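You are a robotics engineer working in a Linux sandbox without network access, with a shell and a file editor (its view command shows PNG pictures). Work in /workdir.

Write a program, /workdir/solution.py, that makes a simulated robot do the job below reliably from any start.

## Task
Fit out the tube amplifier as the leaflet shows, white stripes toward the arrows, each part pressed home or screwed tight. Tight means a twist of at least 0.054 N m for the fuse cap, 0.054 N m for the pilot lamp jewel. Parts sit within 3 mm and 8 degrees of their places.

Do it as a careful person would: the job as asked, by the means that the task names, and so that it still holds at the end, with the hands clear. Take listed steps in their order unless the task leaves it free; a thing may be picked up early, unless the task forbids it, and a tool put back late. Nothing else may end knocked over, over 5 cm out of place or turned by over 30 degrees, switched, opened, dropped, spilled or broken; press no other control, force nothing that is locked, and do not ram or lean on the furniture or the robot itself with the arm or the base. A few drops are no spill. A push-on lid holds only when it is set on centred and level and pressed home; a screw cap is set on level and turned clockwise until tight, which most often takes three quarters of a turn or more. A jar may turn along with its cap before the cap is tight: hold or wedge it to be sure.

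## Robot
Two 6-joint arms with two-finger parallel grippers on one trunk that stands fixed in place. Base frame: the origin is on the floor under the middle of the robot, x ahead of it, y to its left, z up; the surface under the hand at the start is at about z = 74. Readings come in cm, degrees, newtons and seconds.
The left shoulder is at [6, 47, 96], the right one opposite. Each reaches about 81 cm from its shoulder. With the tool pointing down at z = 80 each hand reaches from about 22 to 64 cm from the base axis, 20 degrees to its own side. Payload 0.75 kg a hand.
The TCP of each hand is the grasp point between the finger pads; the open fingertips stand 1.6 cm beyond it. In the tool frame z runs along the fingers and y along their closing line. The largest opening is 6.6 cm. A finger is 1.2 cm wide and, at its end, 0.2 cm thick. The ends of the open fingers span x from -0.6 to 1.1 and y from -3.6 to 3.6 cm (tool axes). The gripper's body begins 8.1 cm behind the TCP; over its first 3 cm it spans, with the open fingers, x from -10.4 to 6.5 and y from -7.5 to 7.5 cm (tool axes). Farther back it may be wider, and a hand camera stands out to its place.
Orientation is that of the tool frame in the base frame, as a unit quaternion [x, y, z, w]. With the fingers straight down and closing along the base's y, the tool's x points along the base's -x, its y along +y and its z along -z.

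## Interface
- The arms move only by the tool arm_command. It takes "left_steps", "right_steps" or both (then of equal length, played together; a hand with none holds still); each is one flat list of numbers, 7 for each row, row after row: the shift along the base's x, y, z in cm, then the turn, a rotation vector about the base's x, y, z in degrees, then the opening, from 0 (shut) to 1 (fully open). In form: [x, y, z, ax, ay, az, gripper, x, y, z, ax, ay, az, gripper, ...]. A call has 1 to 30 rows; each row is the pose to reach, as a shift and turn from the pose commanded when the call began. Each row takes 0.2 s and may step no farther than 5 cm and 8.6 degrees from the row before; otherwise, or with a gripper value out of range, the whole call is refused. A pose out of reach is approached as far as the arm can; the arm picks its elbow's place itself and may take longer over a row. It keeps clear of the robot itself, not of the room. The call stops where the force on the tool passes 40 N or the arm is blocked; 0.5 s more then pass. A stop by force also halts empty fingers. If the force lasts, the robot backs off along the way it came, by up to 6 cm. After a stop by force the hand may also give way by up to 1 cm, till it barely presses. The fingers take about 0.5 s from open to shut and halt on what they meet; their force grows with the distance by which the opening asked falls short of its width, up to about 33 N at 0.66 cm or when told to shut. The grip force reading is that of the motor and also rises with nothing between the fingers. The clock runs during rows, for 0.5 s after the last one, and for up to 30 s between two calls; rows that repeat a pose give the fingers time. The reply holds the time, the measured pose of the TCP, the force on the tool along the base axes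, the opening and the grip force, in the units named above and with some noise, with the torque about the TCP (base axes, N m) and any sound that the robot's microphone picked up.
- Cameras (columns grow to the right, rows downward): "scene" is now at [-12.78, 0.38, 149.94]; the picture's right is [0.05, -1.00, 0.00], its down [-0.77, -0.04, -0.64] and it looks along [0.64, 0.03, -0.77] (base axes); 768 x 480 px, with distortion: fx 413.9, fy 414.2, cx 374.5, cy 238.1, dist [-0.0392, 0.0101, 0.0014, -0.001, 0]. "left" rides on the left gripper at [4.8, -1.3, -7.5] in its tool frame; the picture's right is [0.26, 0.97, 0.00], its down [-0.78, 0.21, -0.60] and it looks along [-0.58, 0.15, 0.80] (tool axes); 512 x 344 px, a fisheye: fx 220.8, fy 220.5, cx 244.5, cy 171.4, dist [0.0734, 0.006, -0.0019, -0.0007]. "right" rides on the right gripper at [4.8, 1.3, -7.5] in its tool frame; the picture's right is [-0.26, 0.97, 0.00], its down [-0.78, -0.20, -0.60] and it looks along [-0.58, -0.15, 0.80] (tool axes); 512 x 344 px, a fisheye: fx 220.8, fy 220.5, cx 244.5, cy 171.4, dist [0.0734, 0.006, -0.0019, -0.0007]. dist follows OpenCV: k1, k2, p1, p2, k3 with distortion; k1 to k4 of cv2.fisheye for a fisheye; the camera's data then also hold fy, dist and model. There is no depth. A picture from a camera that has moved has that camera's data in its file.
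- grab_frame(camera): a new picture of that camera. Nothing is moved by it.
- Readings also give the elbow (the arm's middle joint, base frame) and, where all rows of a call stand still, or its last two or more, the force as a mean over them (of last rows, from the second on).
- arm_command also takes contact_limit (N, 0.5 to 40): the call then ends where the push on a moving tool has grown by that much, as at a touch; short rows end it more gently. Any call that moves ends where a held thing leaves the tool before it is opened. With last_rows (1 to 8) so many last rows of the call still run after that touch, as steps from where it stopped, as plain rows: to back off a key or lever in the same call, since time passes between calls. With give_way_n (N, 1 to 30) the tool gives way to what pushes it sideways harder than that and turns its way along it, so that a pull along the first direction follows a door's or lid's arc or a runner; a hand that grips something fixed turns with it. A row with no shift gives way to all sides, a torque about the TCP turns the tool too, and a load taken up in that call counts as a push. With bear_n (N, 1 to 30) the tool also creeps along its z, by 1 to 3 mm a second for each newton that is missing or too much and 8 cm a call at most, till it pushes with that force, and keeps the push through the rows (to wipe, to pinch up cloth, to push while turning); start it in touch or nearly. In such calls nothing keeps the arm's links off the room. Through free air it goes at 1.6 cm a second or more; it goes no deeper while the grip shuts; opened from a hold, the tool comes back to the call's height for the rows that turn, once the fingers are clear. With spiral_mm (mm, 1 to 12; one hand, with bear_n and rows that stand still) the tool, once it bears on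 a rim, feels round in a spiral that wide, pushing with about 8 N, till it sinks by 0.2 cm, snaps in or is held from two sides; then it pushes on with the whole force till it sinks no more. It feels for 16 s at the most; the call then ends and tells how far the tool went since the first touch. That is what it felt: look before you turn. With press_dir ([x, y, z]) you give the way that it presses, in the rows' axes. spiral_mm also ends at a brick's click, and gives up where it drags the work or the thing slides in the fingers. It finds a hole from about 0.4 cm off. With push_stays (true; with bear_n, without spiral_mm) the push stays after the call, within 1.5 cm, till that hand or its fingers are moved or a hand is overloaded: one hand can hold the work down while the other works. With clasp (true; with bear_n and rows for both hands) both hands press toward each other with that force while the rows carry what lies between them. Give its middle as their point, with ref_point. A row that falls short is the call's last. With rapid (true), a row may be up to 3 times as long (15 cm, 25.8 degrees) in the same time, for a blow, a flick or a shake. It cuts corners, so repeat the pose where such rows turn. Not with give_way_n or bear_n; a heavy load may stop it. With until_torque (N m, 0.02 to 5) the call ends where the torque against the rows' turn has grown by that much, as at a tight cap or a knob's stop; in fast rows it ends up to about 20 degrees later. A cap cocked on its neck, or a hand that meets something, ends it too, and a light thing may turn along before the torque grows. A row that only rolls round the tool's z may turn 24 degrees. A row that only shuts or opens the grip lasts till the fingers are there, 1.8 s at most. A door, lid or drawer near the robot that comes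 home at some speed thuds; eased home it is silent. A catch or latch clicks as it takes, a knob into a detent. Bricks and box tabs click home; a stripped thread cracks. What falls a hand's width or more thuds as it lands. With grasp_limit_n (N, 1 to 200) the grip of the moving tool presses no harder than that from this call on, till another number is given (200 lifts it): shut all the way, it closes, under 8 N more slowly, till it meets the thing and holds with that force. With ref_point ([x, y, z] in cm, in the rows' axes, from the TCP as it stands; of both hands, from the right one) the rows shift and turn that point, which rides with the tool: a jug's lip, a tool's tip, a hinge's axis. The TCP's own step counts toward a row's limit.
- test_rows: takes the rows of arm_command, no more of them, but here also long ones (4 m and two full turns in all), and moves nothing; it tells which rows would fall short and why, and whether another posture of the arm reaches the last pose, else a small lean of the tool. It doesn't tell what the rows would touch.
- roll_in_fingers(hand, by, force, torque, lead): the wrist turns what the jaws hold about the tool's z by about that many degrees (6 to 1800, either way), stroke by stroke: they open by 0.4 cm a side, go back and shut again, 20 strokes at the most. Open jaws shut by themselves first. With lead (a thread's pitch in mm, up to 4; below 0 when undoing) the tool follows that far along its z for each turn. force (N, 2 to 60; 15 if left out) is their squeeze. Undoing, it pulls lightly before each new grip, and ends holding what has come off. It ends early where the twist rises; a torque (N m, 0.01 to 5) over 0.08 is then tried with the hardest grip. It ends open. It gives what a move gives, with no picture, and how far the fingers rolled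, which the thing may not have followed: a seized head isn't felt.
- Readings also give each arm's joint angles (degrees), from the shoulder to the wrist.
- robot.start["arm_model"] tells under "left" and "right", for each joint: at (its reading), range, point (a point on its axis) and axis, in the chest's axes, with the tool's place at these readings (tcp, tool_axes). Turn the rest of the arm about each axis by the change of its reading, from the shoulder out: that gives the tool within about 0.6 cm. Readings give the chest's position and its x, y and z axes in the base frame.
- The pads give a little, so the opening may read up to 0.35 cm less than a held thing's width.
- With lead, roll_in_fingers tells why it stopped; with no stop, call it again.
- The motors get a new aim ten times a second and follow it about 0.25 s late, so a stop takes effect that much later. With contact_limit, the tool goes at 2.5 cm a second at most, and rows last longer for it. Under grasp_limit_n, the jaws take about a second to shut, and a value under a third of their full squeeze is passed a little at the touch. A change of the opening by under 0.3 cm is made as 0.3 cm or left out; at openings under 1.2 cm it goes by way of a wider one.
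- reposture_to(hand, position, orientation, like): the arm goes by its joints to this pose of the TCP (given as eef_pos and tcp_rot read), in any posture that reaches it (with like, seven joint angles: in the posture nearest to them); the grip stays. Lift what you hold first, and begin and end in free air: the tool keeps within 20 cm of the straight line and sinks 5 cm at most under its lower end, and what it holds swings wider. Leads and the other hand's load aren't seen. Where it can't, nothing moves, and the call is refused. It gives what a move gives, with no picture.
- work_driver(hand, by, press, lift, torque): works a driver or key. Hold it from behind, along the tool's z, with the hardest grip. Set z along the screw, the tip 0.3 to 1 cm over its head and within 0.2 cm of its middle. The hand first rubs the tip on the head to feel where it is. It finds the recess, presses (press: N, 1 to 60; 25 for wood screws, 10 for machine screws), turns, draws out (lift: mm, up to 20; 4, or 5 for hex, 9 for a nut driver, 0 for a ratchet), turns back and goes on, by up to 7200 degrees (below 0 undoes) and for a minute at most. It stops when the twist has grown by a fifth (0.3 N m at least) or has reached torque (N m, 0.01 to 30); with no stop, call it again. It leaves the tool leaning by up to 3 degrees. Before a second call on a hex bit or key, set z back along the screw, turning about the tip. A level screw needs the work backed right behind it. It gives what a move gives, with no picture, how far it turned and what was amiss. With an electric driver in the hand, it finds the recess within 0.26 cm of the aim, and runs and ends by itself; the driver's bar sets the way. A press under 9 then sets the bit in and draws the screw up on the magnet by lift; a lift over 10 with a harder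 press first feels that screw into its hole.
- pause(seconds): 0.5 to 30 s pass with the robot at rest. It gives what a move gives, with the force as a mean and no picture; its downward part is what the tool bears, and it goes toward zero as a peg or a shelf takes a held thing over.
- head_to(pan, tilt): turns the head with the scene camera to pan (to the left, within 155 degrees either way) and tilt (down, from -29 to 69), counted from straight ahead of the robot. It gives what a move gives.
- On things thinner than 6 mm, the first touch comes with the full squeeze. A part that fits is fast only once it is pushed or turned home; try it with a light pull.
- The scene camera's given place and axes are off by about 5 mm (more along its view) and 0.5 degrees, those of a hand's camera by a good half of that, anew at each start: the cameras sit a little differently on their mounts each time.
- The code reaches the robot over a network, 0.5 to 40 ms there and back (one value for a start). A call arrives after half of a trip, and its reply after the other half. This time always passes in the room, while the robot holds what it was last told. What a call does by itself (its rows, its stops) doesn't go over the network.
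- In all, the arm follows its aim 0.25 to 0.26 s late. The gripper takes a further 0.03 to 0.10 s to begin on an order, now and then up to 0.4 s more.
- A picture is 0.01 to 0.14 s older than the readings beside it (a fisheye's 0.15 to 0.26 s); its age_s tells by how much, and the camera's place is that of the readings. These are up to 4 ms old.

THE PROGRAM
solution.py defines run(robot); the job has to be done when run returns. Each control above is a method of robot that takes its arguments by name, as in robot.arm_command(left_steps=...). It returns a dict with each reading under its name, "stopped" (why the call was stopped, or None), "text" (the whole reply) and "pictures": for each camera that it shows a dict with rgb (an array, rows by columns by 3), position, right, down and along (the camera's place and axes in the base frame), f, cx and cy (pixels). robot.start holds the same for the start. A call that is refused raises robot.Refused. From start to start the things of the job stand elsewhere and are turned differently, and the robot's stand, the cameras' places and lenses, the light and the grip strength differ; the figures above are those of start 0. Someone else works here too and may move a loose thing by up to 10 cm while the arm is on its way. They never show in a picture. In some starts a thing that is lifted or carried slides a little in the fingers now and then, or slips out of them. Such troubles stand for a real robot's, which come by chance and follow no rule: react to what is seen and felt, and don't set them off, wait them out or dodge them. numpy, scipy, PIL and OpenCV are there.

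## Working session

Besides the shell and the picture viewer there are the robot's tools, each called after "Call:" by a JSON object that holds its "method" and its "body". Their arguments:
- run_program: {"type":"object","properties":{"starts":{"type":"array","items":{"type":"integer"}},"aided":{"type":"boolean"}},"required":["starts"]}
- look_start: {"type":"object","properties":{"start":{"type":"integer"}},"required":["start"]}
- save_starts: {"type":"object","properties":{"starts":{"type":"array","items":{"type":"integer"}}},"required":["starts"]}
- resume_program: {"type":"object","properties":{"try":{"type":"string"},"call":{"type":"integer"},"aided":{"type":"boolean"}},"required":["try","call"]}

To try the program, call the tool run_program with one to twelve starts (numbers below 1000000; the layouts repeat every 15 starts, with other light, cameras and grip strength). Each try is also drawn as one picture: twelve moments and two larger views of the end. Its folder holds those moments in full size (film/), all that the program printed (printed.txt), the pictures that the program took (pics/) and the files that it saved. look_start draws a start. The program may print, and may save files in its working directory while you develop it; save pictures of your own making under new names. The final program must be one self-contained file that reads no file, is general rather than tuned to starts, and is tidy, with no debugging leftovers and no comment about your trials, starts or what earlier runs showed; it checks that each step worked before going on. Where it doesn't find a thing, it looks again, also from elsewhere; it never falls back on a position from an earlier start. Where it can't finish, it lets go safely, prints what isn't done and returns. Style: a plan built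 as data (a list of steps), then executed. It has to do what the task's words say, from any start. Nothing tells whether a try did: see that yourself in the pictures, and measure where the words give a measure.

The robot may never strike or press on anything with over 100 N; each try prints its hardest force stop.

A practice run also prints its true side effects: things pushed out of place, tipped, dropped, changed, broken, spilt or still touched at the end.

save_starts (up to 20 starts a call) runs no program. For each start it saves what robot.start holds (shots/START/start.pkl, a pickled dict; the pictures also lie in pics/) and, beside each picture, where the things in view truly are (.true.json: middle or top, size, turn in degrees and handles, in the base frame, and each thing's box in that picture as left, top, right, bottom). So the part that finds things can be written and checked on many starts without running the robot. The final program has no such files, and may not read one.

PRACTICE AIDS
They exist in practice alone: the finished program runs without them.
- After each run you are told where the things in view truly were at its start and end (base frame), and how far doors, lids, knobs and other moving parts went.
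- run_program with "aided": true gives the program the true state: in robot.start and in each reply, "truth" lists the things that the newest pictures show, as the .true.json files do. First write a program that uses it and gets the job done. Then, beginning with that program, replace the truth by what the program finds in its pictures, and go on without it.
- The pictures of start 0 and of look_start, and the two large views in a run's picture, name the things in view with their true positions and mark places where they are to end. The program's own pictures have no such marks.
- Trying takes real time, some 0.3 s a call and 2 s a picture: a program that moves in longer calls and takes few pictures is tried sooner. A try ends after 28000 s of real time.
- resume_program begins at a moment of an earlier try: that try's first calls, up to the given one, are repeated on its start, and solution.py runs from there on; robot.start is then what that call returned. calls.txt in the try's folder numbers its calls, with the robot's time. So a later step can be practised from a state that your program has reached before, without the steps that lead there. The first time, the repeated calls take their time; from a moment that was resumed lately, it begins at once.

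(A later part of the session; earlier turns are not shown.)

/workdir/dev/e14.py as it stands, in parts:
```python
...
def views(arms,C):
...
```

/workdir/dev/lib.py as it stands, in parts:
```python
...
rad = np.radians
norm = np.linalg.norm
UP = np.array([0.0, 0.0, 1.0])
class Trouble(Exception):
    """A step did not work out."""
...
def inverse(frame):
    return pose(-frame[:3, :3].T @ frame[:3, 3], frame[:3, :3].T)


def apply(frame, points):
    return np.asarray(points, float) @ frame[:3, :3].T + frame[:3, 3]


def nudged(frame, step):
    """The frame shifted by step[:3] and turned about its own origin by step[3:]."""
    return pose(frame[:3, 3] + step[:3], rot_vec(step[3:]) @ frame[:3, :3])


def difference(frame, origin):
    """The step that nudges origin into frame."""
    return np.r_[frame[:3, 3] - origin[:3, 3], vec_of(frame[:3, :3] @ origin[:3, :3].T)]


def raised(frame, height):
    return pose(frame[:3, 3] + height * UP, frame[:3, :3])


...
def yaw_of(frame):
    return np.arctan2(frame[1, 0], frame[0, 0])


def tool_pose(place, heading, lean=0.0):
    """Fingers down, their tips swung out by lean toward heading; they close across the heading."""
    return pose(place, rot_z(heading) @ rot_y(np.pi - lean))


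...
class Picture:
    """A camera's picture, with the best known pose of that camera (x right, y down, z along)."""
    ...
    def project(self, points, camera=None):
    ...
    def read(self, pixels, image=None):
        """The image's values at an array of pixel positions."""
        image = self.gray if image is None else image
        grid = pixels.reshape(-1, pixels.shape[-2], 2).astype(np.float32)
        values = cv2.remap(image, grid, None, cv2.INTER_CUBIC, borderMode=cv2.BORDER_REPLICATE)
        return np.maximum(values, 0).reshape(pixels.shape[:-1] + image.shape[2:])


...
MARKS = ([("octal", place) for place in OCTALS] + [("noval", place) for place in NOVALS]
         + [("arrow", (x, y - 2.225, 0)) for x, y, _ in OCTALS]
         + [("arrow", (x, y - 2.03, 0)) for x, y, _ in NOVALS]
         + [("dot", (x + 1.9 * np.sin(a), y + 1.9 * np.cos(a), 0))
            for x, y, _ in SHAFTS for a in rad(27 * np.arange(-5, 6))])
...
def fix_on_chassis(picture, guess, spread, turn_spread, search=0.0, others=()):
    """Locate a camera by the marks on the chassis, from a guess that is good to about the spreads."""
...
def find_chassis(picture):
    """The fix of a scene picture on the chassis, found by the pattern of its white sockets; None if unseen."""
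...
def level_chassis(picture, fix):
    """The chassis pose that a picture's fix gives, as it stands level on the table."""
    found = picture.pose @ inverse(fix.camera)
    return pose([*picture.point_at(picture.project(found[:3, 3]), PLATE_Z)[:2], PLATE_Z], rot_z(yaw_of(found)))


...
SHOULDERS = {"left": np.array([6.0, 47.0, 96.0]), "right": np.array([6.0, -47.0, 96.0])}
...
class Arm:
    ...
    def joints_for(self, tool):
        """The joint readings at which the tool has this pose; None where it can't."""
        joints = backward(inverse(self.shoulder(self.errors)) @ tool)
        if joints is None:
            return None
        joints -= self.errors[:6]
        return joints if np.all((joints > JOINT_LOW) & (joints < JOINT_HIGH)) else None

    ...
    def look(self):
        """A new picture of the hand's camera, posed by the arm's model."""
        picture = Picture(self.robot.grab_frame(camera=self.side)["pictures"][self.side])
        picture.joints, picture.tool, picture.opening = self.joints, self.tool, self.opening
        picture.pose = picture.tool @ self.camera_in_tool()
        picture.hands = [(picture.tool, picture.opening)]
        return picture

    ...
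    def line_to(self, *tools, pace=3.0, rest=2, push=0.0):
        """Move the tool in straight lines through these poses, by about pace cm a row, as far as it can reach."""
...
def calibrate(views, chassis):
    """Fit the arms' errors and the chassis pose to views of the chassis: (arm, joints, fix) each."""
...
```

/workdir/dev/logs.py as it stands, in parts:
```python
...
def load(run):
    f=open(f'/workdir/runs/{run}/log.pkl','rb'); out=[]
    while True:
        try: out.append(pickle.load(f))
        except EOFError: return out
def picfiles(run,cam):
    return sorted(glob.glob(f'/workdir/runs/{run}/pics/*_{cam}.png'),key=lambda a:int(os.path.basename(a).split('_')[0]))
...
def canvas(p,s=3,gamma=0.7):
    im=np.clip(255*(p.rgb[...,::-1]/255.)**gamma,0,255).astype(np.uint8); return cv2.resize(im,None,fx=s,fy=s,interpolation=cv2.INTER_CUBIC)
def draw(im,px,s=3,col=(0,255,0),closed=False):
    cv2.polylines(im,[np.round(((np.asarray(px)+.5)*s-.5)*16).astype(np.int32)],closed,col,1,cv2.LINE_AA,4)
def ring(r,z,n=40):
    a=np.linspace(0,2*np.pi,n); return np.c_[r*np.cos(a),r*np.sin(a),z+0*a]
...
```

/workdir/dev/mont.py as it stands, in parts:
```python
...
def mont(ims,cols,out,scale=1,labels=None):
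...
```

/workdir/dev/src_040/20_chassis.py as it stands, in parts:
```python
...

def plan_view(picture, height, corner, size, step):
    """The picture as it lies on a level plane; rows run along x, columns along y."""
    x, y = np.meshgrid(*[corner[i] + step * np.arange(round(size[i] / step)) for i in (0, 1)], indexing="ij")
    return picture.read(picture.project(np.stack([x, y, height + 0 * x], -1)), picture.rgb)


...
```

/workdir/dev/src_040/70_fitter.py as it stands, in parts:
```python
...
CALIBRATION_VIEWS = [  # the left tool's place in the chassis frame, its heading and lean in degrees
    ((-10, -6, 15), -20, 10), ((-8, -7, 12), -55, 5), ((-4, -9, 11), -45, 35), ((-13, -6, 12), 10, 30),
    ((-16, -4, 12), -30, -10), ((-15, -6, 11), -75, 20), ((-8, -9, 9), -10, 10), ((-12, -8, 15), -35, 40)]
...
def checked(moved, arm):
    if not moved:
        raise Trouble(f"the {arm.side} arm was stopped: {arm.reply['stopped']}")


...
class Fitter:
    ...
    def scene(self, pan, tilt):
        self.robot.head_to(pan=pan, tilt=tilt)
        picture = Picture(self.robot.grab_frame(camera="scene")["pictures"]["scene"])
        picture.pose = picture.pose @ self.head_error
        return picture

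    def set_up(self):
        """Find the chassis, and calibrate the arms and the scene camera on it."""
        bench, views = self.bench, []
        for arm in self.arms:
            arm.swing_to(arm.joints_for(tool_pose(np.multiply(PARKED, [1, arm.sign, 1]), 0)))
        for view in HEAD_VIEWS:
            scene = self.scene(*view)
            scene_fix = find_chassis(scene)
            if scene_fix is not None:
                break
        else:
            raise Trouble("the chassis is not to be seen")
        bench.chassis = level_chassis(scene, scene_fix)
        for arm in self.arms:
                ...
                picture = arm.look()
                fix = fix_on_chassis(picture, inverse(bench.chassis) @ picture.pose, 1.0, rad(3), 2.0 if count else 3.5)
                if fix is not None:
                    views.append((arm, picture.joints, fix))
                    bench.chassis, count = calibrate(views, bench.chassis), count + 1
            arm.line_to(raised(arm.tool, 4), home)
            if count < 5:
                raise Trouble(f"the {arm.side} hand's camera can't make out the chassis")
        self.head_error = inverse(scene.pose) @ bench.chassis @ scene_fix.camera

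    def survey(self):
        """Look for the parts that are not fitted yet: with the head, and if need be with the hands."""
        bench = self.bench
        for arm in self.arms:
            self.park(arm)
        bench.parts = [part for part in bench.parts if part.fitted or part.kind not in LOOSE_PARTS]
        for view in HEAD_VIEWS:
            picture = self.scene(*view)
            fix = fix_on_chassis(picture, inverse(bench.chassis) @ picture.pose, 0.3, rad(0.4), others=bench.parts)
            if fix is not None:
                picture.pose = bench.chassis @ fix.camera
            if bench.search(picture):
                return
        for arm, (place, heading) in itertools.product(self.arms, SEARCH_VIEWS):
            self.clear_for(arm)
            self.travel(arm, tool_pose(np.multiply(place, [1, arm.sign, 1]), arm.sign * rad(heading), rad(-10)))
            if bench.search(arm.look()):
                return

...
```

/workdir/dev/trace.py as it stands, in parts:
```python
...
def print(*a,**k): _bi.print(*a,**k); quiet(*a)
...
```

```bash
cd /workdir && cat > dev/t50.py <<'EOF'
from logs import *
import json
run=sys.argv[1]
d=f'/workdir/runs/{run}/pics/'
def pic(f):
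    j=json.load(open(f[:-4]+'.json')); return Picture({**j,'rgb':cv2.imread(f)[...,::-1]})
sc=pic(d+'004_scene.png'); fx=find_chassis(sc); ch=level_chassis(sc,fx); print('chassis',ch[:3,3],np.degrees(yaw_of(ch)),fx.marks)
ims=[]
for f in sorted(glob.glob(d+'*_left.png'))[1:9]:
    p=pic(f); g=inverse(ch)@p.pose
    im=canvas(p,1,0.8)
    for kind,pl in MARKS:
        if kind in('octal','noval'): draw(im,p.project(np.array(pl)+ring(1.5 if kind=='octal' else 1.1,0),g),1)
    for s in (2.0,3.5,5.0):
        fix=fix_on_chassis(p,g,1.0,rad(3),s)
        print(os.path.basename(f),s,None if fix is None else (fix.marks,difference(fix.camera,g)*[1,1,1,57.3,57.3,57.3]))
    ims.append(im)
mont(ims,3,'/workdir/v/a.png')
EOF
cd dev && python3 t50.py 040_start122; python3 -c "
import json
for t in json.load(open('/workdir/shots/122/pics/000_scene.true.json')):
    if 'amp' in t['name'] and 'tube' in t['name'] or 'chassis' in t['name']: print(t)
" | cut -c1-250 | head -5
```

```text
chassis [55.72  9.05 79.6 ] -84.48754158463994 17
008_left.png 2.0 None
008_left.png 3.5 None
008_left.png 5.0 None
010_left.png 2.0 None
010_left.png 3.5 None
010_left.png 5.0 (25, array([ 0.57,  0.3 , -0.09,  3.4 ,  2.25, -5.37]))
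012_left.png 2.0 None
012_left.png 3.5 None
012_left.png 5.0 None
015_left.png 2.0 None
015_left.png 3.5 None
015_left.png 5.0 None
017_left.png 2.0 None
017_left.png 3.5 None
017_left.png 5.0 None
020_left.png 2.0 (18, array([ 0.55,  0.3 , -0.2 ,  3.99,  3.  , -5.38]))
020_left.png 3.5 (18, array([ 0.55,  0.3 , -0.2 ,  3.99,  3.  , -5.38]))
020_left.png 5.0 None
022_left.png 2.0 None
022_left.png 3.5 (32, array([ 0.34, -0.27, -0.28,  3.19,  2.21, -6.03]))
022_left.png 5.0 (32, array([ 0.34, -0.27, -0.28,  3.19,  2.21, -6.03]))
025_left.png 2.0 None
025_left.png 3.5 None
025_left.png 5.0 NoneTraceback (most recent call last):
  File "<string>", line 4, in <module>
    if 'amp' in t['name'] and 'tube' in t['name'] or 'chassis' in t['name']: print(t)
                ~^^^^^^^^
TypeError: string indices must be integers, not 'str'
```

View /workdir/v/a.png

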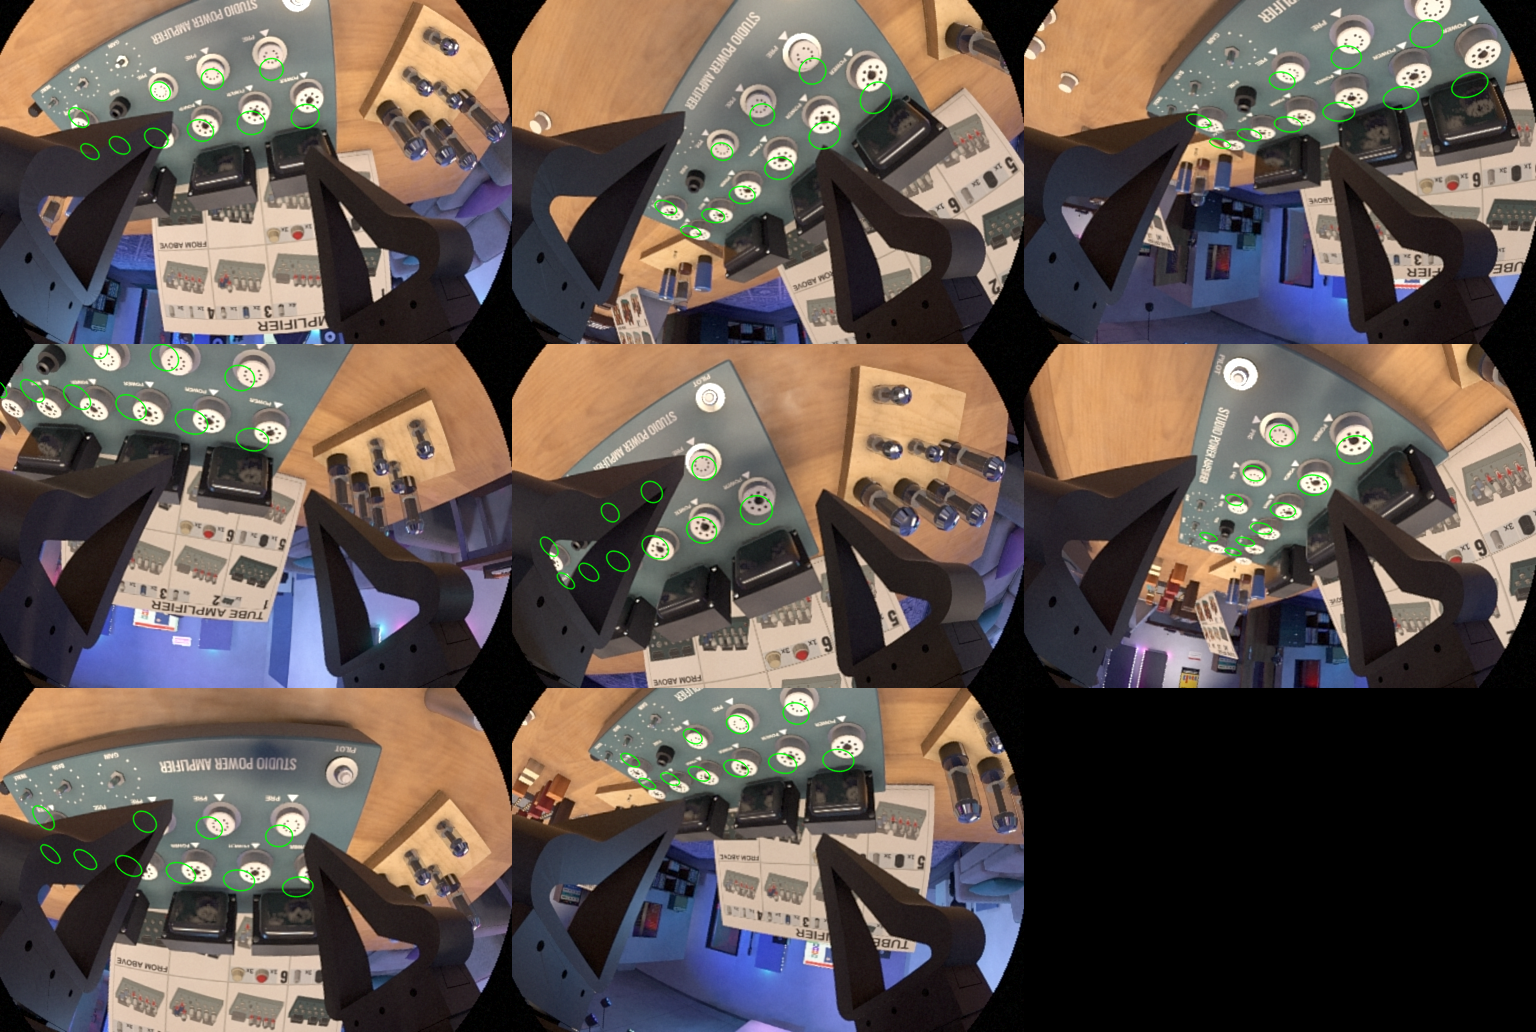

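```bash
cd /workdir && cat > dev/t51.py <<'EOF'
from logs import *
import json,time
from multiprocessing import Pool
def pic(f):
    j=json.load(open(f[:-4]+'.json')); return Picture({**j,'rgb':cv2.imread(f)[...,::-1]})
def search(picture, guess):
    fixes=[fix_on_chassis(picture, nudged(guess, np.r_[0,0,0,turn]), 1.0, rad(3), 2.0) for turn in itertools.product(rad([-5,0,5]),repeat=3)]
    fixes=[f for f in fixes if f and norm(f.camera[:3,3]-guess[:3,3])<3]
    return max(fixes,key=lambda f:f.marks,default=None),len(fixes)
def one(run):
    cv2.setNumThreads(1)
    out=[]
    sc=pic(picfiles(run,'scene')[1]); fx=find_chassis(sc); ch=level_chassis(sc,fx)
    for cam in('left','right'):
        fs=picfiles(run,cam)[1:9]
        if not fs: continue
        row=[]
        for f in fs:
            p=pic(f); g=inverse(ch)@p.pose; t=time.time()
            old=fix_on_chassis(p,g,1.0,rad(3),3.5)
            fix,n=search(p,g)
            d=None if fix is None else difference(fix.camera,g)
            row.append('%s/%s'%('-' if old is None else old.marks,'-' if fix is None else '%d(%d) %.1fcm %.1f°'%(fix.marks,n,norm(d[:3]),np.degrees(norm(d[3:])))))
        out.append(f'{run} {cam[0]} '+' | '.join(row)+' %.1fs'%(time.time()-t))
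    return '\n'.join(out)
if __name__=='__main__':
    with Pool(2) as P:
        for r in P.imap(one,sys.argv[1:]): print(r,flush=True)
EOF
cd dev && OMP_NUM_THREADS=1 python3 t51.py $(cd ../runs; ls -d 040_*)
```

```text
040_start117 l 31/31(5) 1.5cm 3.5° | 16/16(6) 1.4cm 3.7° | 33/33(7) 1.4cm 1.9° | 8/8(6) 1.4cm 3.8° | 16/16(1) 1.5cm 4.6° | 15/15(5) 1.2cm 2.5° | 34/34(8) 1.4cm 3.4° | 24/24(2) 1.5cm 2.3° 1.2s
040_start117 r 42/42(9) 0.3cm 3.1° | 42/43(11) 0.4cm 3.5° | 29/29(7) 0.3cm 1.7° | 14/14(12) 0.4cm 2.4° | 28/28(10) 0.3cm 3.7° | 40/40(11) 0.3cm 2.7° | 40/40(9) 0.3cm 2.8° | 24/24(8) 0.3cm 1.4° 1.4s
040_start118 l 33/33(12) 2.1cm 2.1° | 22/22(7) 2.0cm 2.3° | 31/31(11) 2.1cm 2.3° | 11/11(8) 2.3cm 2.0° | 10/10(8) 2.2cm 2.3° | 13/13(5) 1.8cm 2.2° | 32/32(9) 2.3cm 2.3° | 21/21(7) 2.1cm 2.3° 1.3s
040_start118 r 42/42(8) 2.1cm 2.8° | 44/44(11) 2.3cm 2.7° | 32/32(10) 2.3cm 1.9° | 14/14(10) 1.8cm 2.4° | 38/38(10) 2.1cm 3.4° | 35/38(3) 2.4cm 2.3° | 44/44(6) 2.1cm 2.7° | 22/22(7) 2.3cm 2.0° 1.2s
040_start119 l 32/32(4) 1.6cm 5.5° | 20/20(4) 1.8cm 5.5° | 33/33(4) 1.6cm 4.9° | 10/10(7) 1.3cm 5.3° | -/6(5) 1.5cm 5.6° | 15/15(4) 1.8cm 5.1° | 31/31(4) 1.5cm 5.3° | -/24(4) 1.5cm 5.0° 1.1s
040_start119 r 40/45(5) 2.1cm 3.3° | 44/44(7) 2.1cm 3.4° | 30/30(4) 2.1cm 3.6° | 13/13(3) 2.5cm 3.3° | 36/36(6) 1.9cm 3.2° | 26/37(7) 1.9cm 3.5° | 43/43(5) 2.2cm 3.4° | -/20(5) 2.2cm 3.6° 1.0s
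040_start120 l 38/38(9) 1.4cm 0.9° | 21/21(10) 1.6cm 0.9° | 35/35(5) 1.6cm 0.9° | 8/8(5) 1.3cm 0.7° | 10/10(7) 1.5cm 1.0° | 17/17(4) 1.8cm 0.7° | 33/33(7) 1.3cm 0.9° | 26/26(5) 1.6cm 0.9° 1.3s
040_start120 r 45/45(7) 0.9cm 1.3° | 43/43(8) 0.9cm 1.2° | 29/29(9) 0.7cm 1.0° | 11/11(7) 0.9cm 1.3° | 34/34(9) 0.9cm 1.5° | 38/38(7) 1.0cm 1.0° | 42/42(8) 0.8cm 1.3° | 21/21(5) 0.7cm 1.1° 1.2s
040_start121 l 36/36(9) 1.0cm 2.9° | 16/16(8) 0.7cm 2.9° | 33/33(9) 0.8cm 3.2° | 11/11(7) 1.2cm 3.1° | 12/13(8) 0.8cm 2.7° | 16/16(6) 0.5cm 3.2° | 34/34(8) 1.0cm 3.0° | 26/26(6) 0.8cm 3.3° 1.5s
040_start121 r 48/48(15) 1.1cm 0.8° | 45/45(14) 1.0cm 0.6° | 27/27(6) 1.1cm 0.6° | 13/13(9) 1.4cm 0.9° | 28/28(11) 1.1cm 1.0° | 39/39(11) 1.0cm 0.6° | 40/40(8) 1.2cm 0.9° | 22/22(9) 1.2cm 0.6° 1.5s
040_start122 l -/31(4) 0.5cm 6.8° | -/25(3) 0.7cm 6.7° | -/33(6) 0.6cm 7.9° | -/12(3) 0.8cm 7.5° | -/7(5) 0.5cm 6.4° | 18/18(4) 0.7cm 7.3° | 32/32(7) 0.5cm 7.2° | -/22(5) 0.5cm 7.8° 1.1s
040_start123 l 25/25(6) 1.0cm 2.3° | 27/27(4) 0.9cm 2.5° | 33/33(9) 0.9cm 1.5° | 14/14(7) 0.9cm 1.9° | 8/8(5) 0.9cm 2.8° | 15/16(9) 0.9cm 1.9° | 22/22(7) 1.0cm 2.2° | 21/21(7) 0.9cm 1.5° 1.3s
040_start123 r 45/45(9) 0.9cm 1.3° | 44/44(12) 1.1cm 1.2° | 33/33(5) 1.0cm 0.5° | 10/10(8) 0.8cm 1.1° | 39/39(6) 1.0cm 1.6° | 33/33(10) 1.1cm 0.9° | 46/46(10) 0.9cm 1.1° | 16/16(5) 1.0cm 0.5° 1.1s
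040_start124 l 31/31(9) 0.7cm 4.7° | 24/24(8) 0.7cm 5.0° | 32/32(9) 0.4cm 5.4° | 8/8(7) 0.8cm 4.7° | 9/9(10) 0.9cm 4.5° | 17/17(7) 0.3cm 5.5° | 32/32(7) 0.9cm 4.9° | -/25(6) 0.4cm 5.3° 1.2s
040_start124 r 31/31(5) 1.6cm 4.6° | 43/43(9) 1.7cm 4.7° | 28/28(8) 1.7cm 3.2° | 11/11(8) 1.4cm 4.0° | 35/35(8) 1.7cm 5.5° | 36/36(12) 1.6cm 4.0° | 40/40(7) 1.5cm 4.3° | 21/21(9) 1.7cm 3.1° 1.3s
040_start125 l 36/36(9) 1.1cm 2.6° | 18/18(7) 1.3cm 2.7° | 33/33(8) 1.3cm 2.4° | 8/8(8) 0.9cm 2.5° | 11/11(8) 1.1cm 2.9° | 14/14(6) 1.3cm 2.6° | 34/34(8) 1.0cm 2.5° | 24/24(4) 1.1cm 2.4° 1.2s
040_start125 r 47/47(9) 0.3cm 1.9° | 45/45(12) 0.8cm 1.8° | 33/33(10) 0.7cm 2.1° | 16/16(10) 0.3cm 2.0° | 36/36(11) 0.5cm 1.8° | 38/38(6) 1.1cm 2.0° | 42/42(10) 0.2cm 1.9° | 23/23(3) 0.6cm 2.1° 1.2s
040_start126 l 32/32(8) 0.8cm 1.2° | 21/21(10) 0.9cm 1.1° | 32/32(6) 1.0cm 1.0° | 10/10(3) 0.8cm 1.1° | 8/8(12) 0.9cm 1.2° | 17/17(4) 0.8cm 1.1° | 31/31(7) 0.9cm 1.0° | 24/24(4) 0.8cm 1.1° 1.2s
040_start126 r 39/39(6) 0.8cm 5.8° | 46/46(10) 0.9cm 5.6° | 30/30(7) 0.8cm 6.3° | -/11(7) 0.6cm 5.9° | 37/37(10) 1.0cm 5.4° | 37/37(6) 1.0cm 6.0° | 44/44(8) 0.8cm 5.9° | -/19(6) 0.8cm 6.3° 1.3s
040_start127 l 30/30(8) 0.3cm 3.4° | 19/19(11) 0.3cm 3.4° | 34/34(9) 0.2cm 2.2° | 8/8(7) 0.5cm 3.2° | 11/11(8) 0.4cm 4.0° | 15/15(5) 0.5cm 2.9° | 33/33(10) 0.4cm 3.2° | 26/27(6) 0.2cm 2.2° 1.2s
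040_start127 r 47/47(11) 1.1cm 2.0° | 45/45(11) 1.2cm 2.1° | 26/30(7) 1.1cm 2.2° | 12/12(9) 1.3cm 2.6° | 36/36(10) 1.1cm 2.0° | 39/39(5) 1.1cm 2.4° | 41/41(8) 1.1cm 2.1° | 9/22(10) 1.2cm 2.1° 1.4s
040_start128 l 30/30(6) 1.4cm 6.6° | 15/15(6) 1.4cm 6.6° | 25/31(3) 1.6cm 7.4° | 11/11(4) 1.5cm 7.4° | 5/8(6) 1.6cm 6.4° | 8/17(6) 1.2cm 7.0° | 35/35(6) 1.5cm 7.0° | -/24(4) 1.5cm 7.5° 1.2s
040_start128 r 47/47(8) 0.5cm 1.2° | 44/44(11) 0.3cm 1.0° | 34/34(7) 0.4cm 1.1° | 14/14(12) 0.7cm 0.8° | 38/38(11) 0.5cm 1.2° | 37/37(10) 0.3cm 1.0° | 43/43(9) 0.6cm 1.0° | 22/22(6) 0.5cm 1.2° 1.6s
```

```bash
cd /workdir && for r in 119 124; do cat runs/040_start$r/printed.txt; grep -n head_to runs/040_start$r/calls.txt; ls runs/040_start$r/pics | grep scene.png; done; cat src/50_bench.py
```

```text
fit: the preamp tube is not where it was
All parts are fitted.
3:3 5.2 s head_to
41:41 67.3 s head_to
369:369 579.4 s head_to
000_scene.png
005_scene.png
052_scene.png
414_scene.png
fit: the knob is not where it was
All parts are fitted.
3:3 4.9 s head_to
41:41 65.8 s head_to
914:914 1459.2 s head_to
000_scene.png
004_scene.png
051_scene.png
975_scene.png
# ---------------------------------------------------------------- what stands where

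GROUND = (np.array([18.0, -60.0]), (62, 120), 0.3)  # the corner, size and step of the grid that is searched
FIXTURES = ([(place, 1.7) for place in OCTALS] + [(place, 1.3) for place in NOVALS] + [(place, 0.3) for place in SHAFTS]
            + [(FUSE_HOLDER, 0.65), ((*FUSE_HOLDER[:2], 1.0), 1.1), (LAMP, 0.62)])
TRANSFORMERS = ((0, 8.4, 0), (17.5, 3.0), PLATE_Z + 6.7)


@dataclass(eq=False)
class Part:
    """A part. odds holds the log-odds of its stripe lying at each degree round it, counted from its frame's -y."""
    kind: Kind
    frame: np.ndarray
    rack: int = None  # the number of the rack that it comes from
    fitted: bool = False
    odds: np.ndarray = field(default_factory=lambda: np.zeros(360))
    viewed: list = field(default_factory=list)  # the headings along which its stripe has been looked for

    @property
    def place(self):
        return self.frame[:3, 3]

    @property
    def certainty(self):
        """By what log-odds the stripe faces -y rather than any other way."""
        return self.odds[0] - self.odds[12:-12].max()

    def posts(self):
        heights = np.linspace(self.kind.height - 0.05, 0, 16)
        radii = np.maximum.accumulate(self.kind.radius_at(heights - heights[-2] / 2))
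        return [(*apply(self.frame, [0, 0, z])[:2], radius, self.place[2] + z)
                for z, radius, above in zip(heights, radii, np.r_[-1, radii]) if radius > above + 0.02]

    def sight_stripe(self, frame, picture, others, held=False):
        """Weigh what a picture shows of the stripe; tells the turn that the part's frame has to follow.

        A held part may have turned a little in the fingers, and its pictures are too alike to be added up.
        """
        odds = maximum_filter1d(stripe_signs(self.kind, frame, picture, others) @ STRIPE_WEIGHTS, 5, mode="wrap")
        odds = gaussian_filter(np.maximum(odds, -3), 1.5, mode="wrap")
        if held:
            odds += np.max([np.roll(self.odds, turn) - 0.5 * (turn / 4) ** 2 for turn in range(-40, 41)], axis=0)
        else:
            odds = self.odds = self.odds + odds
        near = np.argmax(odds + 0.01 * gaussian_filter(odds, 25, mode="wrap")) + np.arange(-9, 10)
        best = round(np.average(near, weights=np.exp(odds[near % 360] / 3)))
        self.odds = np.roll(self.odds, -best)
        return pose(turn=rot_z(rad(best)))

    def worth_of_view(self, heading):
        """How much a look along a heading promises to tell about the stripe."""
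        aside = wrap(yaw_of(self.frame) + rad(np.arange(90, 450)) - heading)
        chance = np.exp((self.odds - self.odds.max()) / 3) @ np.exp(-(aside / rad(35)) ** 2)
        novelty = np.prod(1 - np.exp(-(wrap(np.array(self.viewed) - heading) / rad(14)) ** 2))
        return chance * novelty * (1 - 0.1 * abs(heading))

    def doubt_stripe(self):
        self.odds, self.viewed = 0.1 * self.odds, []


class Bench:
    """What is known of the chassis, the racks and the parts."""

    def __init__(self):
        self.chassis, self.racks, self.parts, self.bounds = None, {}, [], None
        self.unplaced = set(range(len(RACKS)))  # the racks that have to be looked for
        self.decoys = []  # the kinds and places of parts that a close look did not bear out

    def others(self, part):
        return [other for other in self.parts if other is not part]

    def waiting(self, kind):
        return [part for part in self.parts if part.kind is kind and not part.fitted]

    def room(self, without=None, arm=None):
        posts = [(*apply(self.chassis, place)[:2], radius, PLATE_Z + place[2]) for place, radius in FIXTURES]
        posts += [post for part in self.others(without) for post in part.posts()]
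        blocks = [(self.chassis, CHASSIS_HALF, PLATE_Z - FLOOR_SLACK),
                  (self.chassis @ pose(TRANSFORMERS[0]), *TRANSFORMERS[1:])]
        blocks += [(frame, half, RACK_Z - FLOOR_SLACK) for frame, half in self.racks.values()]
        return Room(posts, blocks, self.bounds, arm)

    def taken(self, places):
        """Which level places lie under the chassis or a rack."""
        racks = [rack for number, rack in self.racks.items() if number not in self.unplaced]
        return np.any([np.all(abs((places - frame[:2, 3]) @ frame[:2, :2]) < half, axis=-1)
                       for frame, half in [(self.chassis, CHASSIS_HALF), *racks]], axis=0)

    def doubt(self, part):
        """Note that a part is not where it was thought to be."""
        self.decoys.append((part.kind, part.place))
        if part.rack is not None:
            self.unplaced.add(part.rack)

    def find_rack(self, picture, number):
        """Find a rack by the pattern of the parts that are still in it, and place these."""
        (half, members), (corner, size, step) = RACKS[number], GROUND
        former = [part for part in self.parts if part.rack == number and not part.fitted]
        if former:
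            members = [(part.kind, apply(inverse(self.racks[number][0]), part.place)[:2]) for part in former]
        places = corner + step * np.indices(np.round(np.array(size) / step).astype(int)).transpose(1, 2, 0)
        maps = {kind: np.clip(probe_map(picture, kind.probe, kind.stand, *GROUND), 0, 1.1) for kind in dict(members)}
        free = ~self.taken(places)
        if former:
            free &= norm(places - self.racks[number][0][:2, 3], axis=-1) < 24
        for trial in range(-bool(former), 4):  # first where it was, if it was seen before
            frame = self.racks[number][0] if trial < 0 else best_placing(
                [(maps[kind] * free, place) for kind, place in members], corner, step, rad(np.arange(0, 360, 3)))[0]
            parts = [Part(kind, pose(apply(frame, [*place, kind.stand])), number) for kind, place in members]
            fits = []
            for part in parts:
                part.frame, fit = fit_part(part.kind, part.frame, [picture], shifts(0.3, 0.3),
                                           [other for other in parts if other is not part], RACK_Z)
                fits.append(fit / part.kind.clarity)
            if np.mean(fits) > 0.75:
                self.racks[number] = frame, half
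                self.unplaced.remove(number)
                self.parts = [part for part in self.parts if part not in former] + parts
                return
            if trial >= 0:
                free &= norm(places - frame[:2, 3], axis=-1) > 10

    def find_loose(self, picture, kind):
        """Add the parts of a kind that stand on the table and are not known yet."""
        corner, _, step = GROUND
        missing, found = LOOSE_PARTS[kind] - sum(part.kind is kind for part in self.parts), []
        for place, strength in peaks(probe_map(picture, kind.probe, kind.stand, *GROUND), corner, step, 0.25):
            known = self.taken(place) or any(norm(place - part.place[:2]) < 1.5 for part in self.parts)
            misled = sum(other is kind and norm(place - decoy[:2]) < 1.5 for other, decoy in self.decoys)
            if missing and len(found) < 8 and not known and misled < 2:
                frame, fit = fit_part(kind, pose([*place, kind.stand]), [picture], shifts(0.25, 0.25), self.parts)
                found.append((strength * fit ** 2, fit, frame))
        for _, fit, frame in sorted(found, key=lambda entry: -entry[0])[:missing]:
            if fit > 0.85 * kind.clarity:
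                self.parts.append(Part(kind, frame))

    def search(self, picture):
        """Add what a picture shows of the things that are missing; tells whether all are known now."""
        for number in sorted(self.unplaced):
            self.find_rack(picture, number)
        for kind in LOOSE_PARTS:
            self.find_loose(picture, kind)
        self.mark_bounds()
        return not self.unplaced and sum(part.rack is None for part in self.parts) == sum(LOOSE_PARTS.values())

    def mark_bounds(self):
        corners = [apply(frame, [x * half[0], y * half[1], 0]) for x in (-1, 1) for y in (-1, 1)
                   for frame, half in [(self.chassis, CHASSIS_HALF), *self.racks.values()]]
        places = np.array(corners + [part.place for part in self.parts])[:, :2]
        self.bounds = places.min(axis=0), places.max(axis=0)

    def locate(self, part, pictures, spread, least=0.36):
        """Improve the place of a standing part from close pictures; False if they don't show it there."""
        floor = RACK_Z if part.kind.stand > TABLE_Z else 0.0
        frame, fit = fit_part(part.kind, part.frame, pictures, shifts(spread, spread, 0.12), self.others(part), floor)
        if fit < least:
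            return False
        part.frame = raised(frame, part.kind.stand - frame[2, 3])
        return True

    def chassis_in(self, picture):
        """Where a hand's picture shows the chassis; where it is known to be, if too little of it is in sight."""
        fix = fix_on_chassis(picture, inverse(self.chassis) @ picture.pose, 0.12, rad(0.25), others=self.parts)
        return self.chassis if fix is None else picture.pose @ inverse(fix.camera)
```

```bash
cd /workdir && ls runs/040_start119/pics/*.png | awk -F/ '{print $NF}' | awk -F_ '$1>395 && $1<440' | tr '\n' ' '; ls runs/040_start124/pics/*.png | awk -F/ '{print $NF}' | awk -F_ '$1>960 && $1<990' | tr '\n' ' '; cat > dev/t52.py <<'EOF'
from logs import *
ims=[];lab=[]
for run,a,b in(('040_start119','052','414'),('040_start124','051','975')):
    d=f'/workdir/runs/{run}/pics/'
    for n in(a,b):
        ims.append(cv2.resize(cv2.imread(d+n+'_scene.png')[130:400,130:640],None,fx=1.1,fy=1.1)); lab.append(run+' '+n)
    fs=[f for f in picfiles(run,'left')+picfiles(run,'right') if int(os.path.basename(f).split('_')[0])<int(b)]
    f=max(fs,key=lambda f:int(os.path.basename(f).split('_')[0])); ims.append(cv2.imread(f)); lab.append(os.path.basename(f))
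mont(ims,3,'/workdir/v/a.png',labels=lab)
EOF
cd dev; python3 t52.py
```

```text
396_left.png 398_left.png 400_left.png 402_left.png 404_left.png 406_left.png 409_left.png 414_scene.png 416_left.png 418_left.png 420_left.png 422_left.png 424_left.png 426_left.png 428_left.png 432_left.png 434_left.png 967_left.png 971_right.png 975_scene.png 978_right.png 980_right.png 989_right.png 
```

View /workdir/v/a.png

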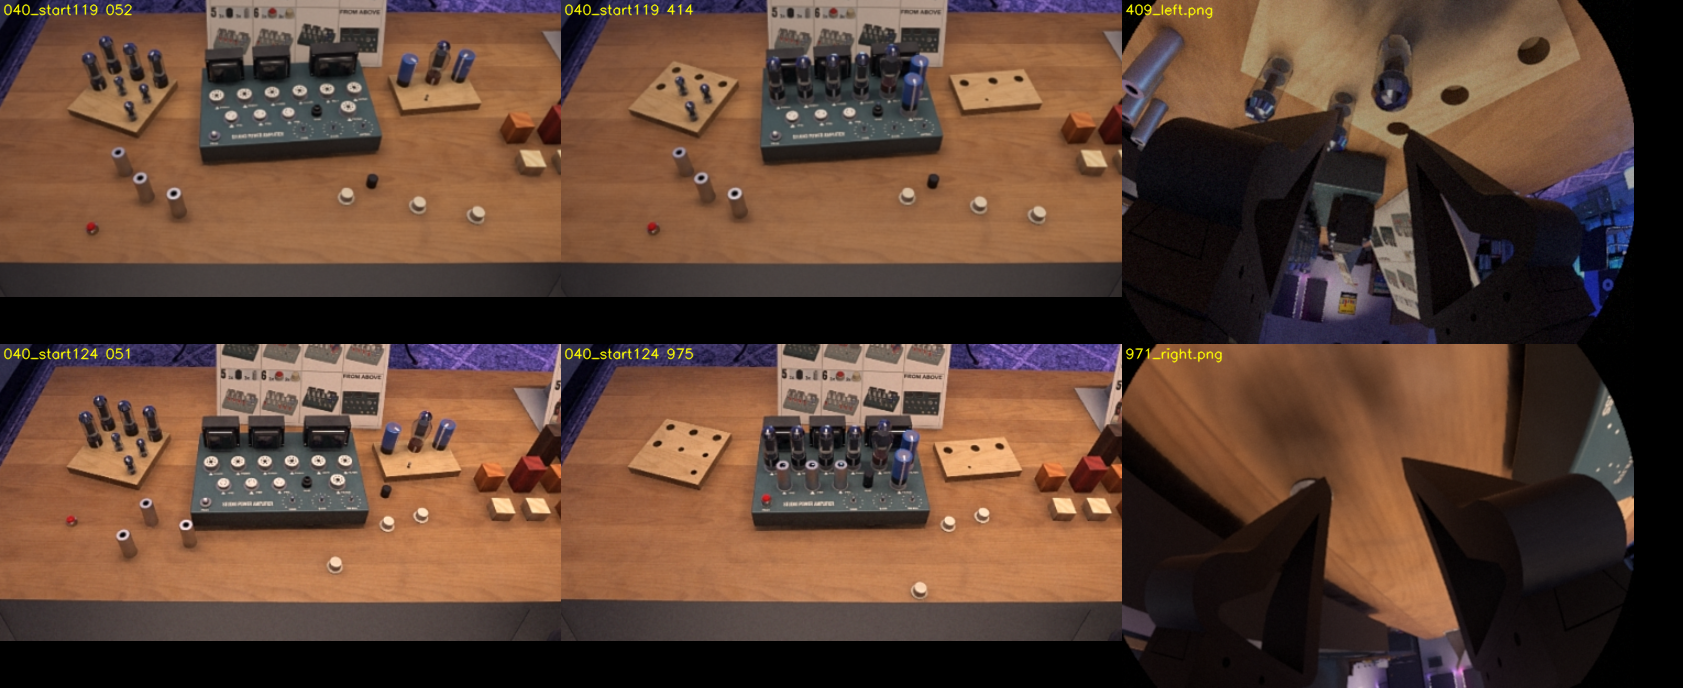

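```bash
cd /workdir && python3 - <<'EOF'
p='src/20_chassis.py'; s=open(p).read()
s=s.replace('''def plan_view(picture''','''def search_on_chassis(picture, guess):
    """Locate a camera by the marks on the chassis, from a guess that may be centimetres and many degrees off."""
    fixes = [fix_on_chassis(picture, nudged(guess, np.r_[0, 0, 0, turn]), 1.0, rad(3), 2.2)
             for turn in itertools.product(rad([0, -5, 5]), repeat=3)]
    fixes = [fix for fix in fixes if fix and norm(fix.camera[:3, 3] - guess[:3, 3]) < 3.8]
    if not fixes:
        return None
    best = max(fixes, key=lambda fix: fix.marks)
    return fix_on_chassis(picture, best.camera, 1.0, rad(3)) or best


def plan_view(picture''',1)
open(p,'w').write(s)
p='src/70_fitter.py'; s=open(p).read()
a=s.index("        for arm in self.arms:\n            home, count = arm.tool, 0")
b=s.index("        self.head_error = inverse(scene.pose)")
s=s[:a]+'''        for arm in self.arms:
            self.calibrate_arm(arm, views)
'''+s[b:]
s=s.replace('''    def survey(self):''','''    def calibrate_arm(self, arm, views):
        """Add a hand's views of the chassis to views, if need be from higher up too, and fit the model to them."""
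        bench, home, count = self.bench, arm.tool, 0
        arm.line_to(tool_pose([42, 24 * arm.sign, 99], 0, rad(15)))
        for higher, (place, heading, lean) in itertools.product((0, 3), CALIBRATION_VIEWS):
            if higher and count >= len(CALIBRATION_VIEWS) - 1:
                break
            tool = tool_pose(apply(bench.chassis, np.multiply(place, [arm.sign, 1, 1]) + higher * UP),
                             arm.sign * rad(heading), rad(lean))
            while arm.joints_for(tool) is None:
                tool[:2, 3] += 0.02 * (SHOULDERS[arm.side] - tool[:3, 3])[:2]
            checked(arm.line_to(tool), arm)
            picture = arm.look()
            fix = search_on_chassis(picture, inverse(bench.chassis) @ picture.pose)
            if fix is not None:
                views.append((arm, picture.joints, fix))
                bench.chassis, count = calibrate(views, bench.chassis), count + 1
        arm.line_to(raised(arm.tool, 4), home)
        if count < 5:
            raise Trouble(f"the {arm.side} hand's camera can't make out the chassis")

    def survey(self):''',1)
open(p,'w').write(s)
EOF
sed -n '/def set_up/,/def survey/p' src/70_fitter.py; cat dev/e32.py dev/trace.py dev/go_on.py dev/harness.py
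```

```text
    def set_up(self):
        """Find the chassis, and calibrate the arms and the scene camera on it."""
        bench, views = self.bench, []
        for arm in self.arms:
            arm.swing_to(arm.joints_for(tool_pose(np.multiply(PARKED, [1, arm.sign, 1]), 0)))
        for view in HEAD_VIEWS:
            scene = self.scene(*view)
            scene_fix = find_chassis(scene)
            if scene_fix is not None:
                break
        else:
            raise Trouble("the chassis is not to be seen")
        bench.chassis = level_chassis(scene, scene_fix)
        for arm in self.arms:
            self.calibrate_arm(arm, views)
        self.head_error = inverse(scene.pose) @ bench.chassis @ scene_fix.camera

    def calibrate_arm(self, arm, views):
        """Add a hand's views of the chassis to views, if need be from higher up too, and fit the model to them."""
        bench, home, count = self.bench, arm.tool, 0
        arm.line_to(tool_pose([42, 24 * arm.sign, 99], 0, rad(15)))
        for higher, (place, heading, lean) in itertools.product((0, 3), CALIBRATION_VIEWS):
            if higher and count >= len(CALIBRATION_VIEWS) - 1:
                break
            tool = tool_pose(apply(bench.chassis, np.multiply(place, [arm.sign, 1, 1]) + higher * UP),
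                             arm.sign * rad(heading), rad(lean))
            while arm.joints_for(tool) is None:
                tool[:2, 3] += 0.02 * (SHOULDERS[arm.side] - tool[:3, 3])[:2]
            checked(arm.line_to(tool), arm)
            picture = arm.look()
            fix = search_on_chassis(picture, inverse(bench.chassis) @ picture.pose)
            if fix is not None:
                views.append((arm, picture.joints, fix))
                bench.chassis, count = calibrate(views, bench.chassis), count + 1
        arm.line_to(raised(arm.tool, 4), home)
        if count < 5:
            raise Trouble(f"the {arm.side} hand's camera can't make out the chassis")

    def survey(self):

PLAN=[[(CAPACITOR, OCTALS[5]), (CAPACITOR, OCTALS[6])]]

# ---- development tracing (never part of the final program)
import pickle as _pk, base64 as _b64, copy as _copy
KINDS=(POWER,RECTIFIER,CAPACITOR,PREAMP,FUSE,FUSE_CAP,SHIELD,JEWEL,KNOB)
def kind_named(n): return [k for k in KINDS if k.name==n][0]
TN={POWER:'power',RECTIFIER:'rectif',CAPACITOR:'capac',PREAMP:'preamp',SHIELD:'shield',KNOB:'knob',FUSE:'fuse',FUSE_CAP:'fuse cap',JEWEL:'jewel'}
class _P(_pk.Pickler):
    def persistent_id(s,o):
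        if isinstance(o,Kind): return ('kind',o.name)
        if isinstance(o,type) and o.__name__ in('Fitter','Bench','Part','Arm','Load','Grip','Move','Picture'): return ('class',o.__name__)
        if type(o).__name__=='_Rec': return ('robot',0)
def freeze(o):
    import io; f=io.BytesIO(); _P(f,2).dump(o); return f.getvalue()
def thaw(b,robot=None):
    import io; u=_pk.Unpickler(io.BytesIO(b))
    class U(_pk.Unpickler):
        def persistent_load(s,i): return kind_named(i[1]) if i[0]=='kind' else globals()[i[1]] if i[0]=='class' else robot
    return U(io.BytesIO(b)).load()
F=None
def snap(tag):
    for a in F.arms: a.reply={**a.reply,'pictures':{},'truth':None}
    F.robot.note('snap',(tag,freeze(F)))
import builtins as _bi
_TF=open('trace.txt','w')
def quiet(*a): _bi.print(*a,file=_TF); _TF.flush()
def print(*a,**k): _bi.print(*a,**k); quiet(*a)
def say(*a): quiet('[%d]'%F.robot.n,*a)
def truth_local(kind,near):
    """true foot place in the chassis frame, yaw, tilt"""
    T=F.robot.truth or []; c=[t for t in T if 'chassis' in t['name']]
    if c: F.true_c=pose([*c[0]['centre'][:2],PLATE_Z],rot_z(rad(c[0]['yaw'])))
    if not hasattr(F,'true_c'): return ''
    w=apply(F.true_c,near); ts=[t for t in T if TN[kind] in t['name'] and norm(np.array(t['centre'][:2])-w[:2])<3]
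    if not ts: return ''
    t=ts[0]; l=apply(inverse(F.true_c),[*t['centre'][:2],t['foot_top_z'][0]])
    return 'TRUE d %s yaw %.0f tilt %s'%(l-near,np.degrees(wrap(rad(t['yaw'])-yaw_of(F.true_c))),t['tilt'])
def _wrap(cls,name,before=None,after=None):
    old=getattr(cls,name) if cls else globals()[name]
    def new(*a,**k):
        if before: before(*a,**k)
        r=old(*a,**k)
        if after: after(r,*a,**k)
        return r
    new.__name__=name
    if cls: setattr(cls,name,new)
    else: globals()[name]=new
FITS=[]; FIXES=[]
def _init(r,s,robot):
    global F; F=s
def loc(frame,C=None):
    L=inverse(F.bench.chassis if C is None else C)@frame
    return '%s yaw %.1f tilt %s'%(L[:3,3],np.degrees(yaw_of(L)),np.degrees(L[:2,2]).round(1))
def _fit(s,kind,spot): say('=====',kind.name,spot[:2]); snap(('fit',kind.name,spot))
def _choose(r,s,kind,seat):
    a,m=r; g=m.grip; say('choose',a.side,m.part.place,'cost %.1f h %.1f lean %.0f head %.0f turn %.0f'%(m.cost,g.height,*np.degrees([g.lean,g.heading,m.turn])),'sure %.1f views %d'%(m.part.certainty,len(m.part.viewed)) if kind.stripe else '','TWIST'*m.in_place)
def _locate(r,s,part,pictures,spread,*a):
    if spread==0.3: return
    L=inverse(s.chassis)@part.frame; say(' locate',len(pictures),r,'%.2f'%FITS[-1][1],part.place[:2],truth_local(part.kind,L[:3,3]))
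    F.robot.note('locate',(part.kind.name,part.frame,r,FITS[-1][1]))
def _stripe(r,s,frame,p,others,held=False):
    if s in [l.part for l in F.loads.values()]: say('  stripe %.0f turn %.0f sure %.1f'%(np.degrees(wrap(yaw_of(frame@r)-yaw_of(F.bench.chassis))),np.degrees(yaw_of(r)),s.certainty))
    F.robot.note('stripe',(s.kind.name,frame,r,[(o.kind.name,o.frame) for o in others]))
def _view(r,s,arm,**kw):
    l=s.loads[arm]; W=arm.tool@l.held; L=inverse(r)@W; fs=FITS[s.nfits:]
    say(' view fits',' '.join('%.2f'%f[1] for f in fs),'own'*(len(fs)>2),'moved',W[:3,3]-apply(arm.tool,s.first[:3,3]),'marks',FIXES[-1] and FIXES[-1].marks,'at',loc(W,r),truth_local(l.part.kind,L[:3,3]))
    F.robot.note('view',(l.part.kind.name,W,arm.tool@l.taken,r,FITS[-2][:2],FITS[-1][:2]))
def _lower(r,a,tool,point,*x,**k): say(' lower h %.2f off'%r,(apply(a.tool,point)-apply(tool,point))[:2],'rot',np.degrees(difference(a.tool,tool)[3:]).round(1),'F',a.reply[a.side+'_wrist_force'])
def _press(r,a,point,*x,**k): say(' pressed',loc(a.tool@F.loads[a].held),a.sounds)
def _check(r,s,arm,part,seat):
    W,S,sc=FITS[-1][0],GUESS[-1],FITS[-1][1]
    if arm in s.loads: return say(' rocks fit %.2f'%sc,W[:3,3]-S[:3,3],'tilt',np.degrees(W[:2,2]),'marks',FIXES[-1] and FIXES[-1].marks,truth_local(part.kind,seat[:3,3]))
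    say(' END fit %.2f'%sc,W[:3,3]-S[:3,3],'tilt %.1f'%np.degrees(norm(W[:2,2])),'marks',FIXES[-1] and FIXES[-1].marks,truth_local(part.kind,apply(inverse(s.bench.chassis),part.place)))
    F.robot.note('check',(part.kind.name,W,S,sc))
def _took(r,s,arm,part,grip):
    s.first=s.loads[arm].held; say(' took opening %.2f of %.2f'%(arm.opening,grip.width),'pad off',apply(arm.tool,grip.pad)-part.place-grip.height*UP)
TW=[]
def _line(r,a,*tools,**k):
    if k.get('push')==3:
        l=F.loads[a]; TW.append((a.twist,a.opening,apply(a.tool,l.grip.pad)-apply(tools[-1],l.grip.pad),r))
def _relax(a):
    if TW:
        say('  stroke head %.0f twist %.3f'%(np.degrees(wrap(yaw_of(a.tool)+np.pi)),np.mean([t[0] for t in TW])),[int(t[0]*1000) for t in TW],'open',TW[-1][1],'pad off',TW[-1][2],'' if all(t[3] for t in TW) else 'STOP'); TW.clear()
_wrap(Arm,'relax',_relax)
GUESS=[]; PICS=[None]
_wrap(Fitter,'__init__',None,_init); _wrap(Fitter,'fit',_fit); _wrap(Fitter,'choose',None,_choose); _wrap(Bench,'locate',None,_locate)
_wrap(None,'fit_part',lambda k,g,p,*a,**kw:(GUESS.append(g),PICS.__setitem__(0,p)),lambda r,*a,**k:FITS.append(r)); _wrap(None,'fix_on_chassis',None,lambda r,*a,**k:FIXES.append(r)); _wrap(Part,'sight_stripe',None,_stripe)
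_wrap(Fitter,'view_load',lambda s,*a,**k:setattr(s,'nfits',len(FITS)),_view); _wrap(Arm,'lower',None,_lower); _wrap(Arm,'press',None,_press); _wrap(Fitter,'see_in_seat',None,_check)
_wrap(Fitter,'take',None,_took); _wrap(Arm,'line_to',None,_line); _wrap(Fitter,'recover',lambda s:snap(('recover',)))
_wrap(Fitter,'put_back',lambda s,a:say('put back'))
_wrap(Fitter,'survey',None,lambda r,s:say('survey',len(s.bench.parts),s.bench.chassis[:2,3],[(p.kind.name[:6],p.place[:2].round(1).tolist()) for p in s.bench.parts if p.kind in LOOSE_PARTS and not p.fitted]))
_wrap(Arm,'look',None,lambda r,a:(setattr(r,'n',F.robot.n),F.robot.note('look',(a.side,r.pose,r.hands))))
def resumed(robot):
    global F; F=thaw(_b64.b64decode(min(STATES,key=lambda e:norm(np.array(e[0])-np.r_[robot.start['left_eef_pos'],robot.start['right_eef_pos']]))[1]),robot)
    for a in F.arms: a.take(robot.start)
    return F
def rest_of_plan(f): return [[(k,s) for k,s in st if not any(p.fitted and p.kind is k and norm(apply(inverse(f.bench.chassis),p.place)[:2]-s[:2])<1 for p in f.bench.parts)] for st in PLAN]

_execute=execute
def execute(fitter,plan):
    return [f for st in plan for f in _execute(fitter,[st])]


# ---- development harness
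import pickle as _pickle, traceback as _tb, time as _time, zlib as _zlib
np.set_printoptions(precision=2,suppress=True,linewidth=200)
class _Rec:
    def __init__(s,r):
        s._r=r; s.start=r.start; s.Refused=r.Refused; s.n=0; s.truth=r.start.get('truth'); s.f=open('log.pkl','wb'); s._put('start',{},r.start)
    def _put(s,name,kw,rep):
        rep=dict(rep); rep['pictures']={c:{**p,'rgb':None} for c,p in rep.get('pictures',{}).items()}
        _pickle.dump((s.n,name,kw,rep),s.f); s.f.flush()
    def note(s,name,obj): _pickle.dump((s.n,'note:'+name,None,obj),s.f); s.f.flush()
    def __getattr__(s,name):
        def f(**kw):
            s.n+=1; rep=getattr(s._r,name)(**kw); s._put(name,kw,rep)
            if name!='grab_frame' and extras(rep).replace('stops so far','').count(':')>int('stops so far' in rep['text']) and 'truth' not in extras(rep): quiet('   [%d]'%s.n,extras(rep)[:300])
            if 'truth' in rep: s.truth=rep['truth']
            return rep
        return f
    def __reduce__(s): return (int,())
def extras(rep):
    std=('eef_pos','tcp_rot','wrist_force','moment','opening','finger_force','joint angles','elbow','chest','head pan','clock','joints allow','mean force')
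    return ' | '.join(l for l in rep['text'].split('\n') if not any(k in l.split(':')[0] for k in std))
_run=run
def run(robot):
    r=_Rec(robot); t=_time.time()
    try: _run(r)
    except Exception: print(_tb.format_exc())
    print('real time %.0f, cpu %.0f, calls %d'%(_time.time()-t,_time.process_time(),r.n))
```

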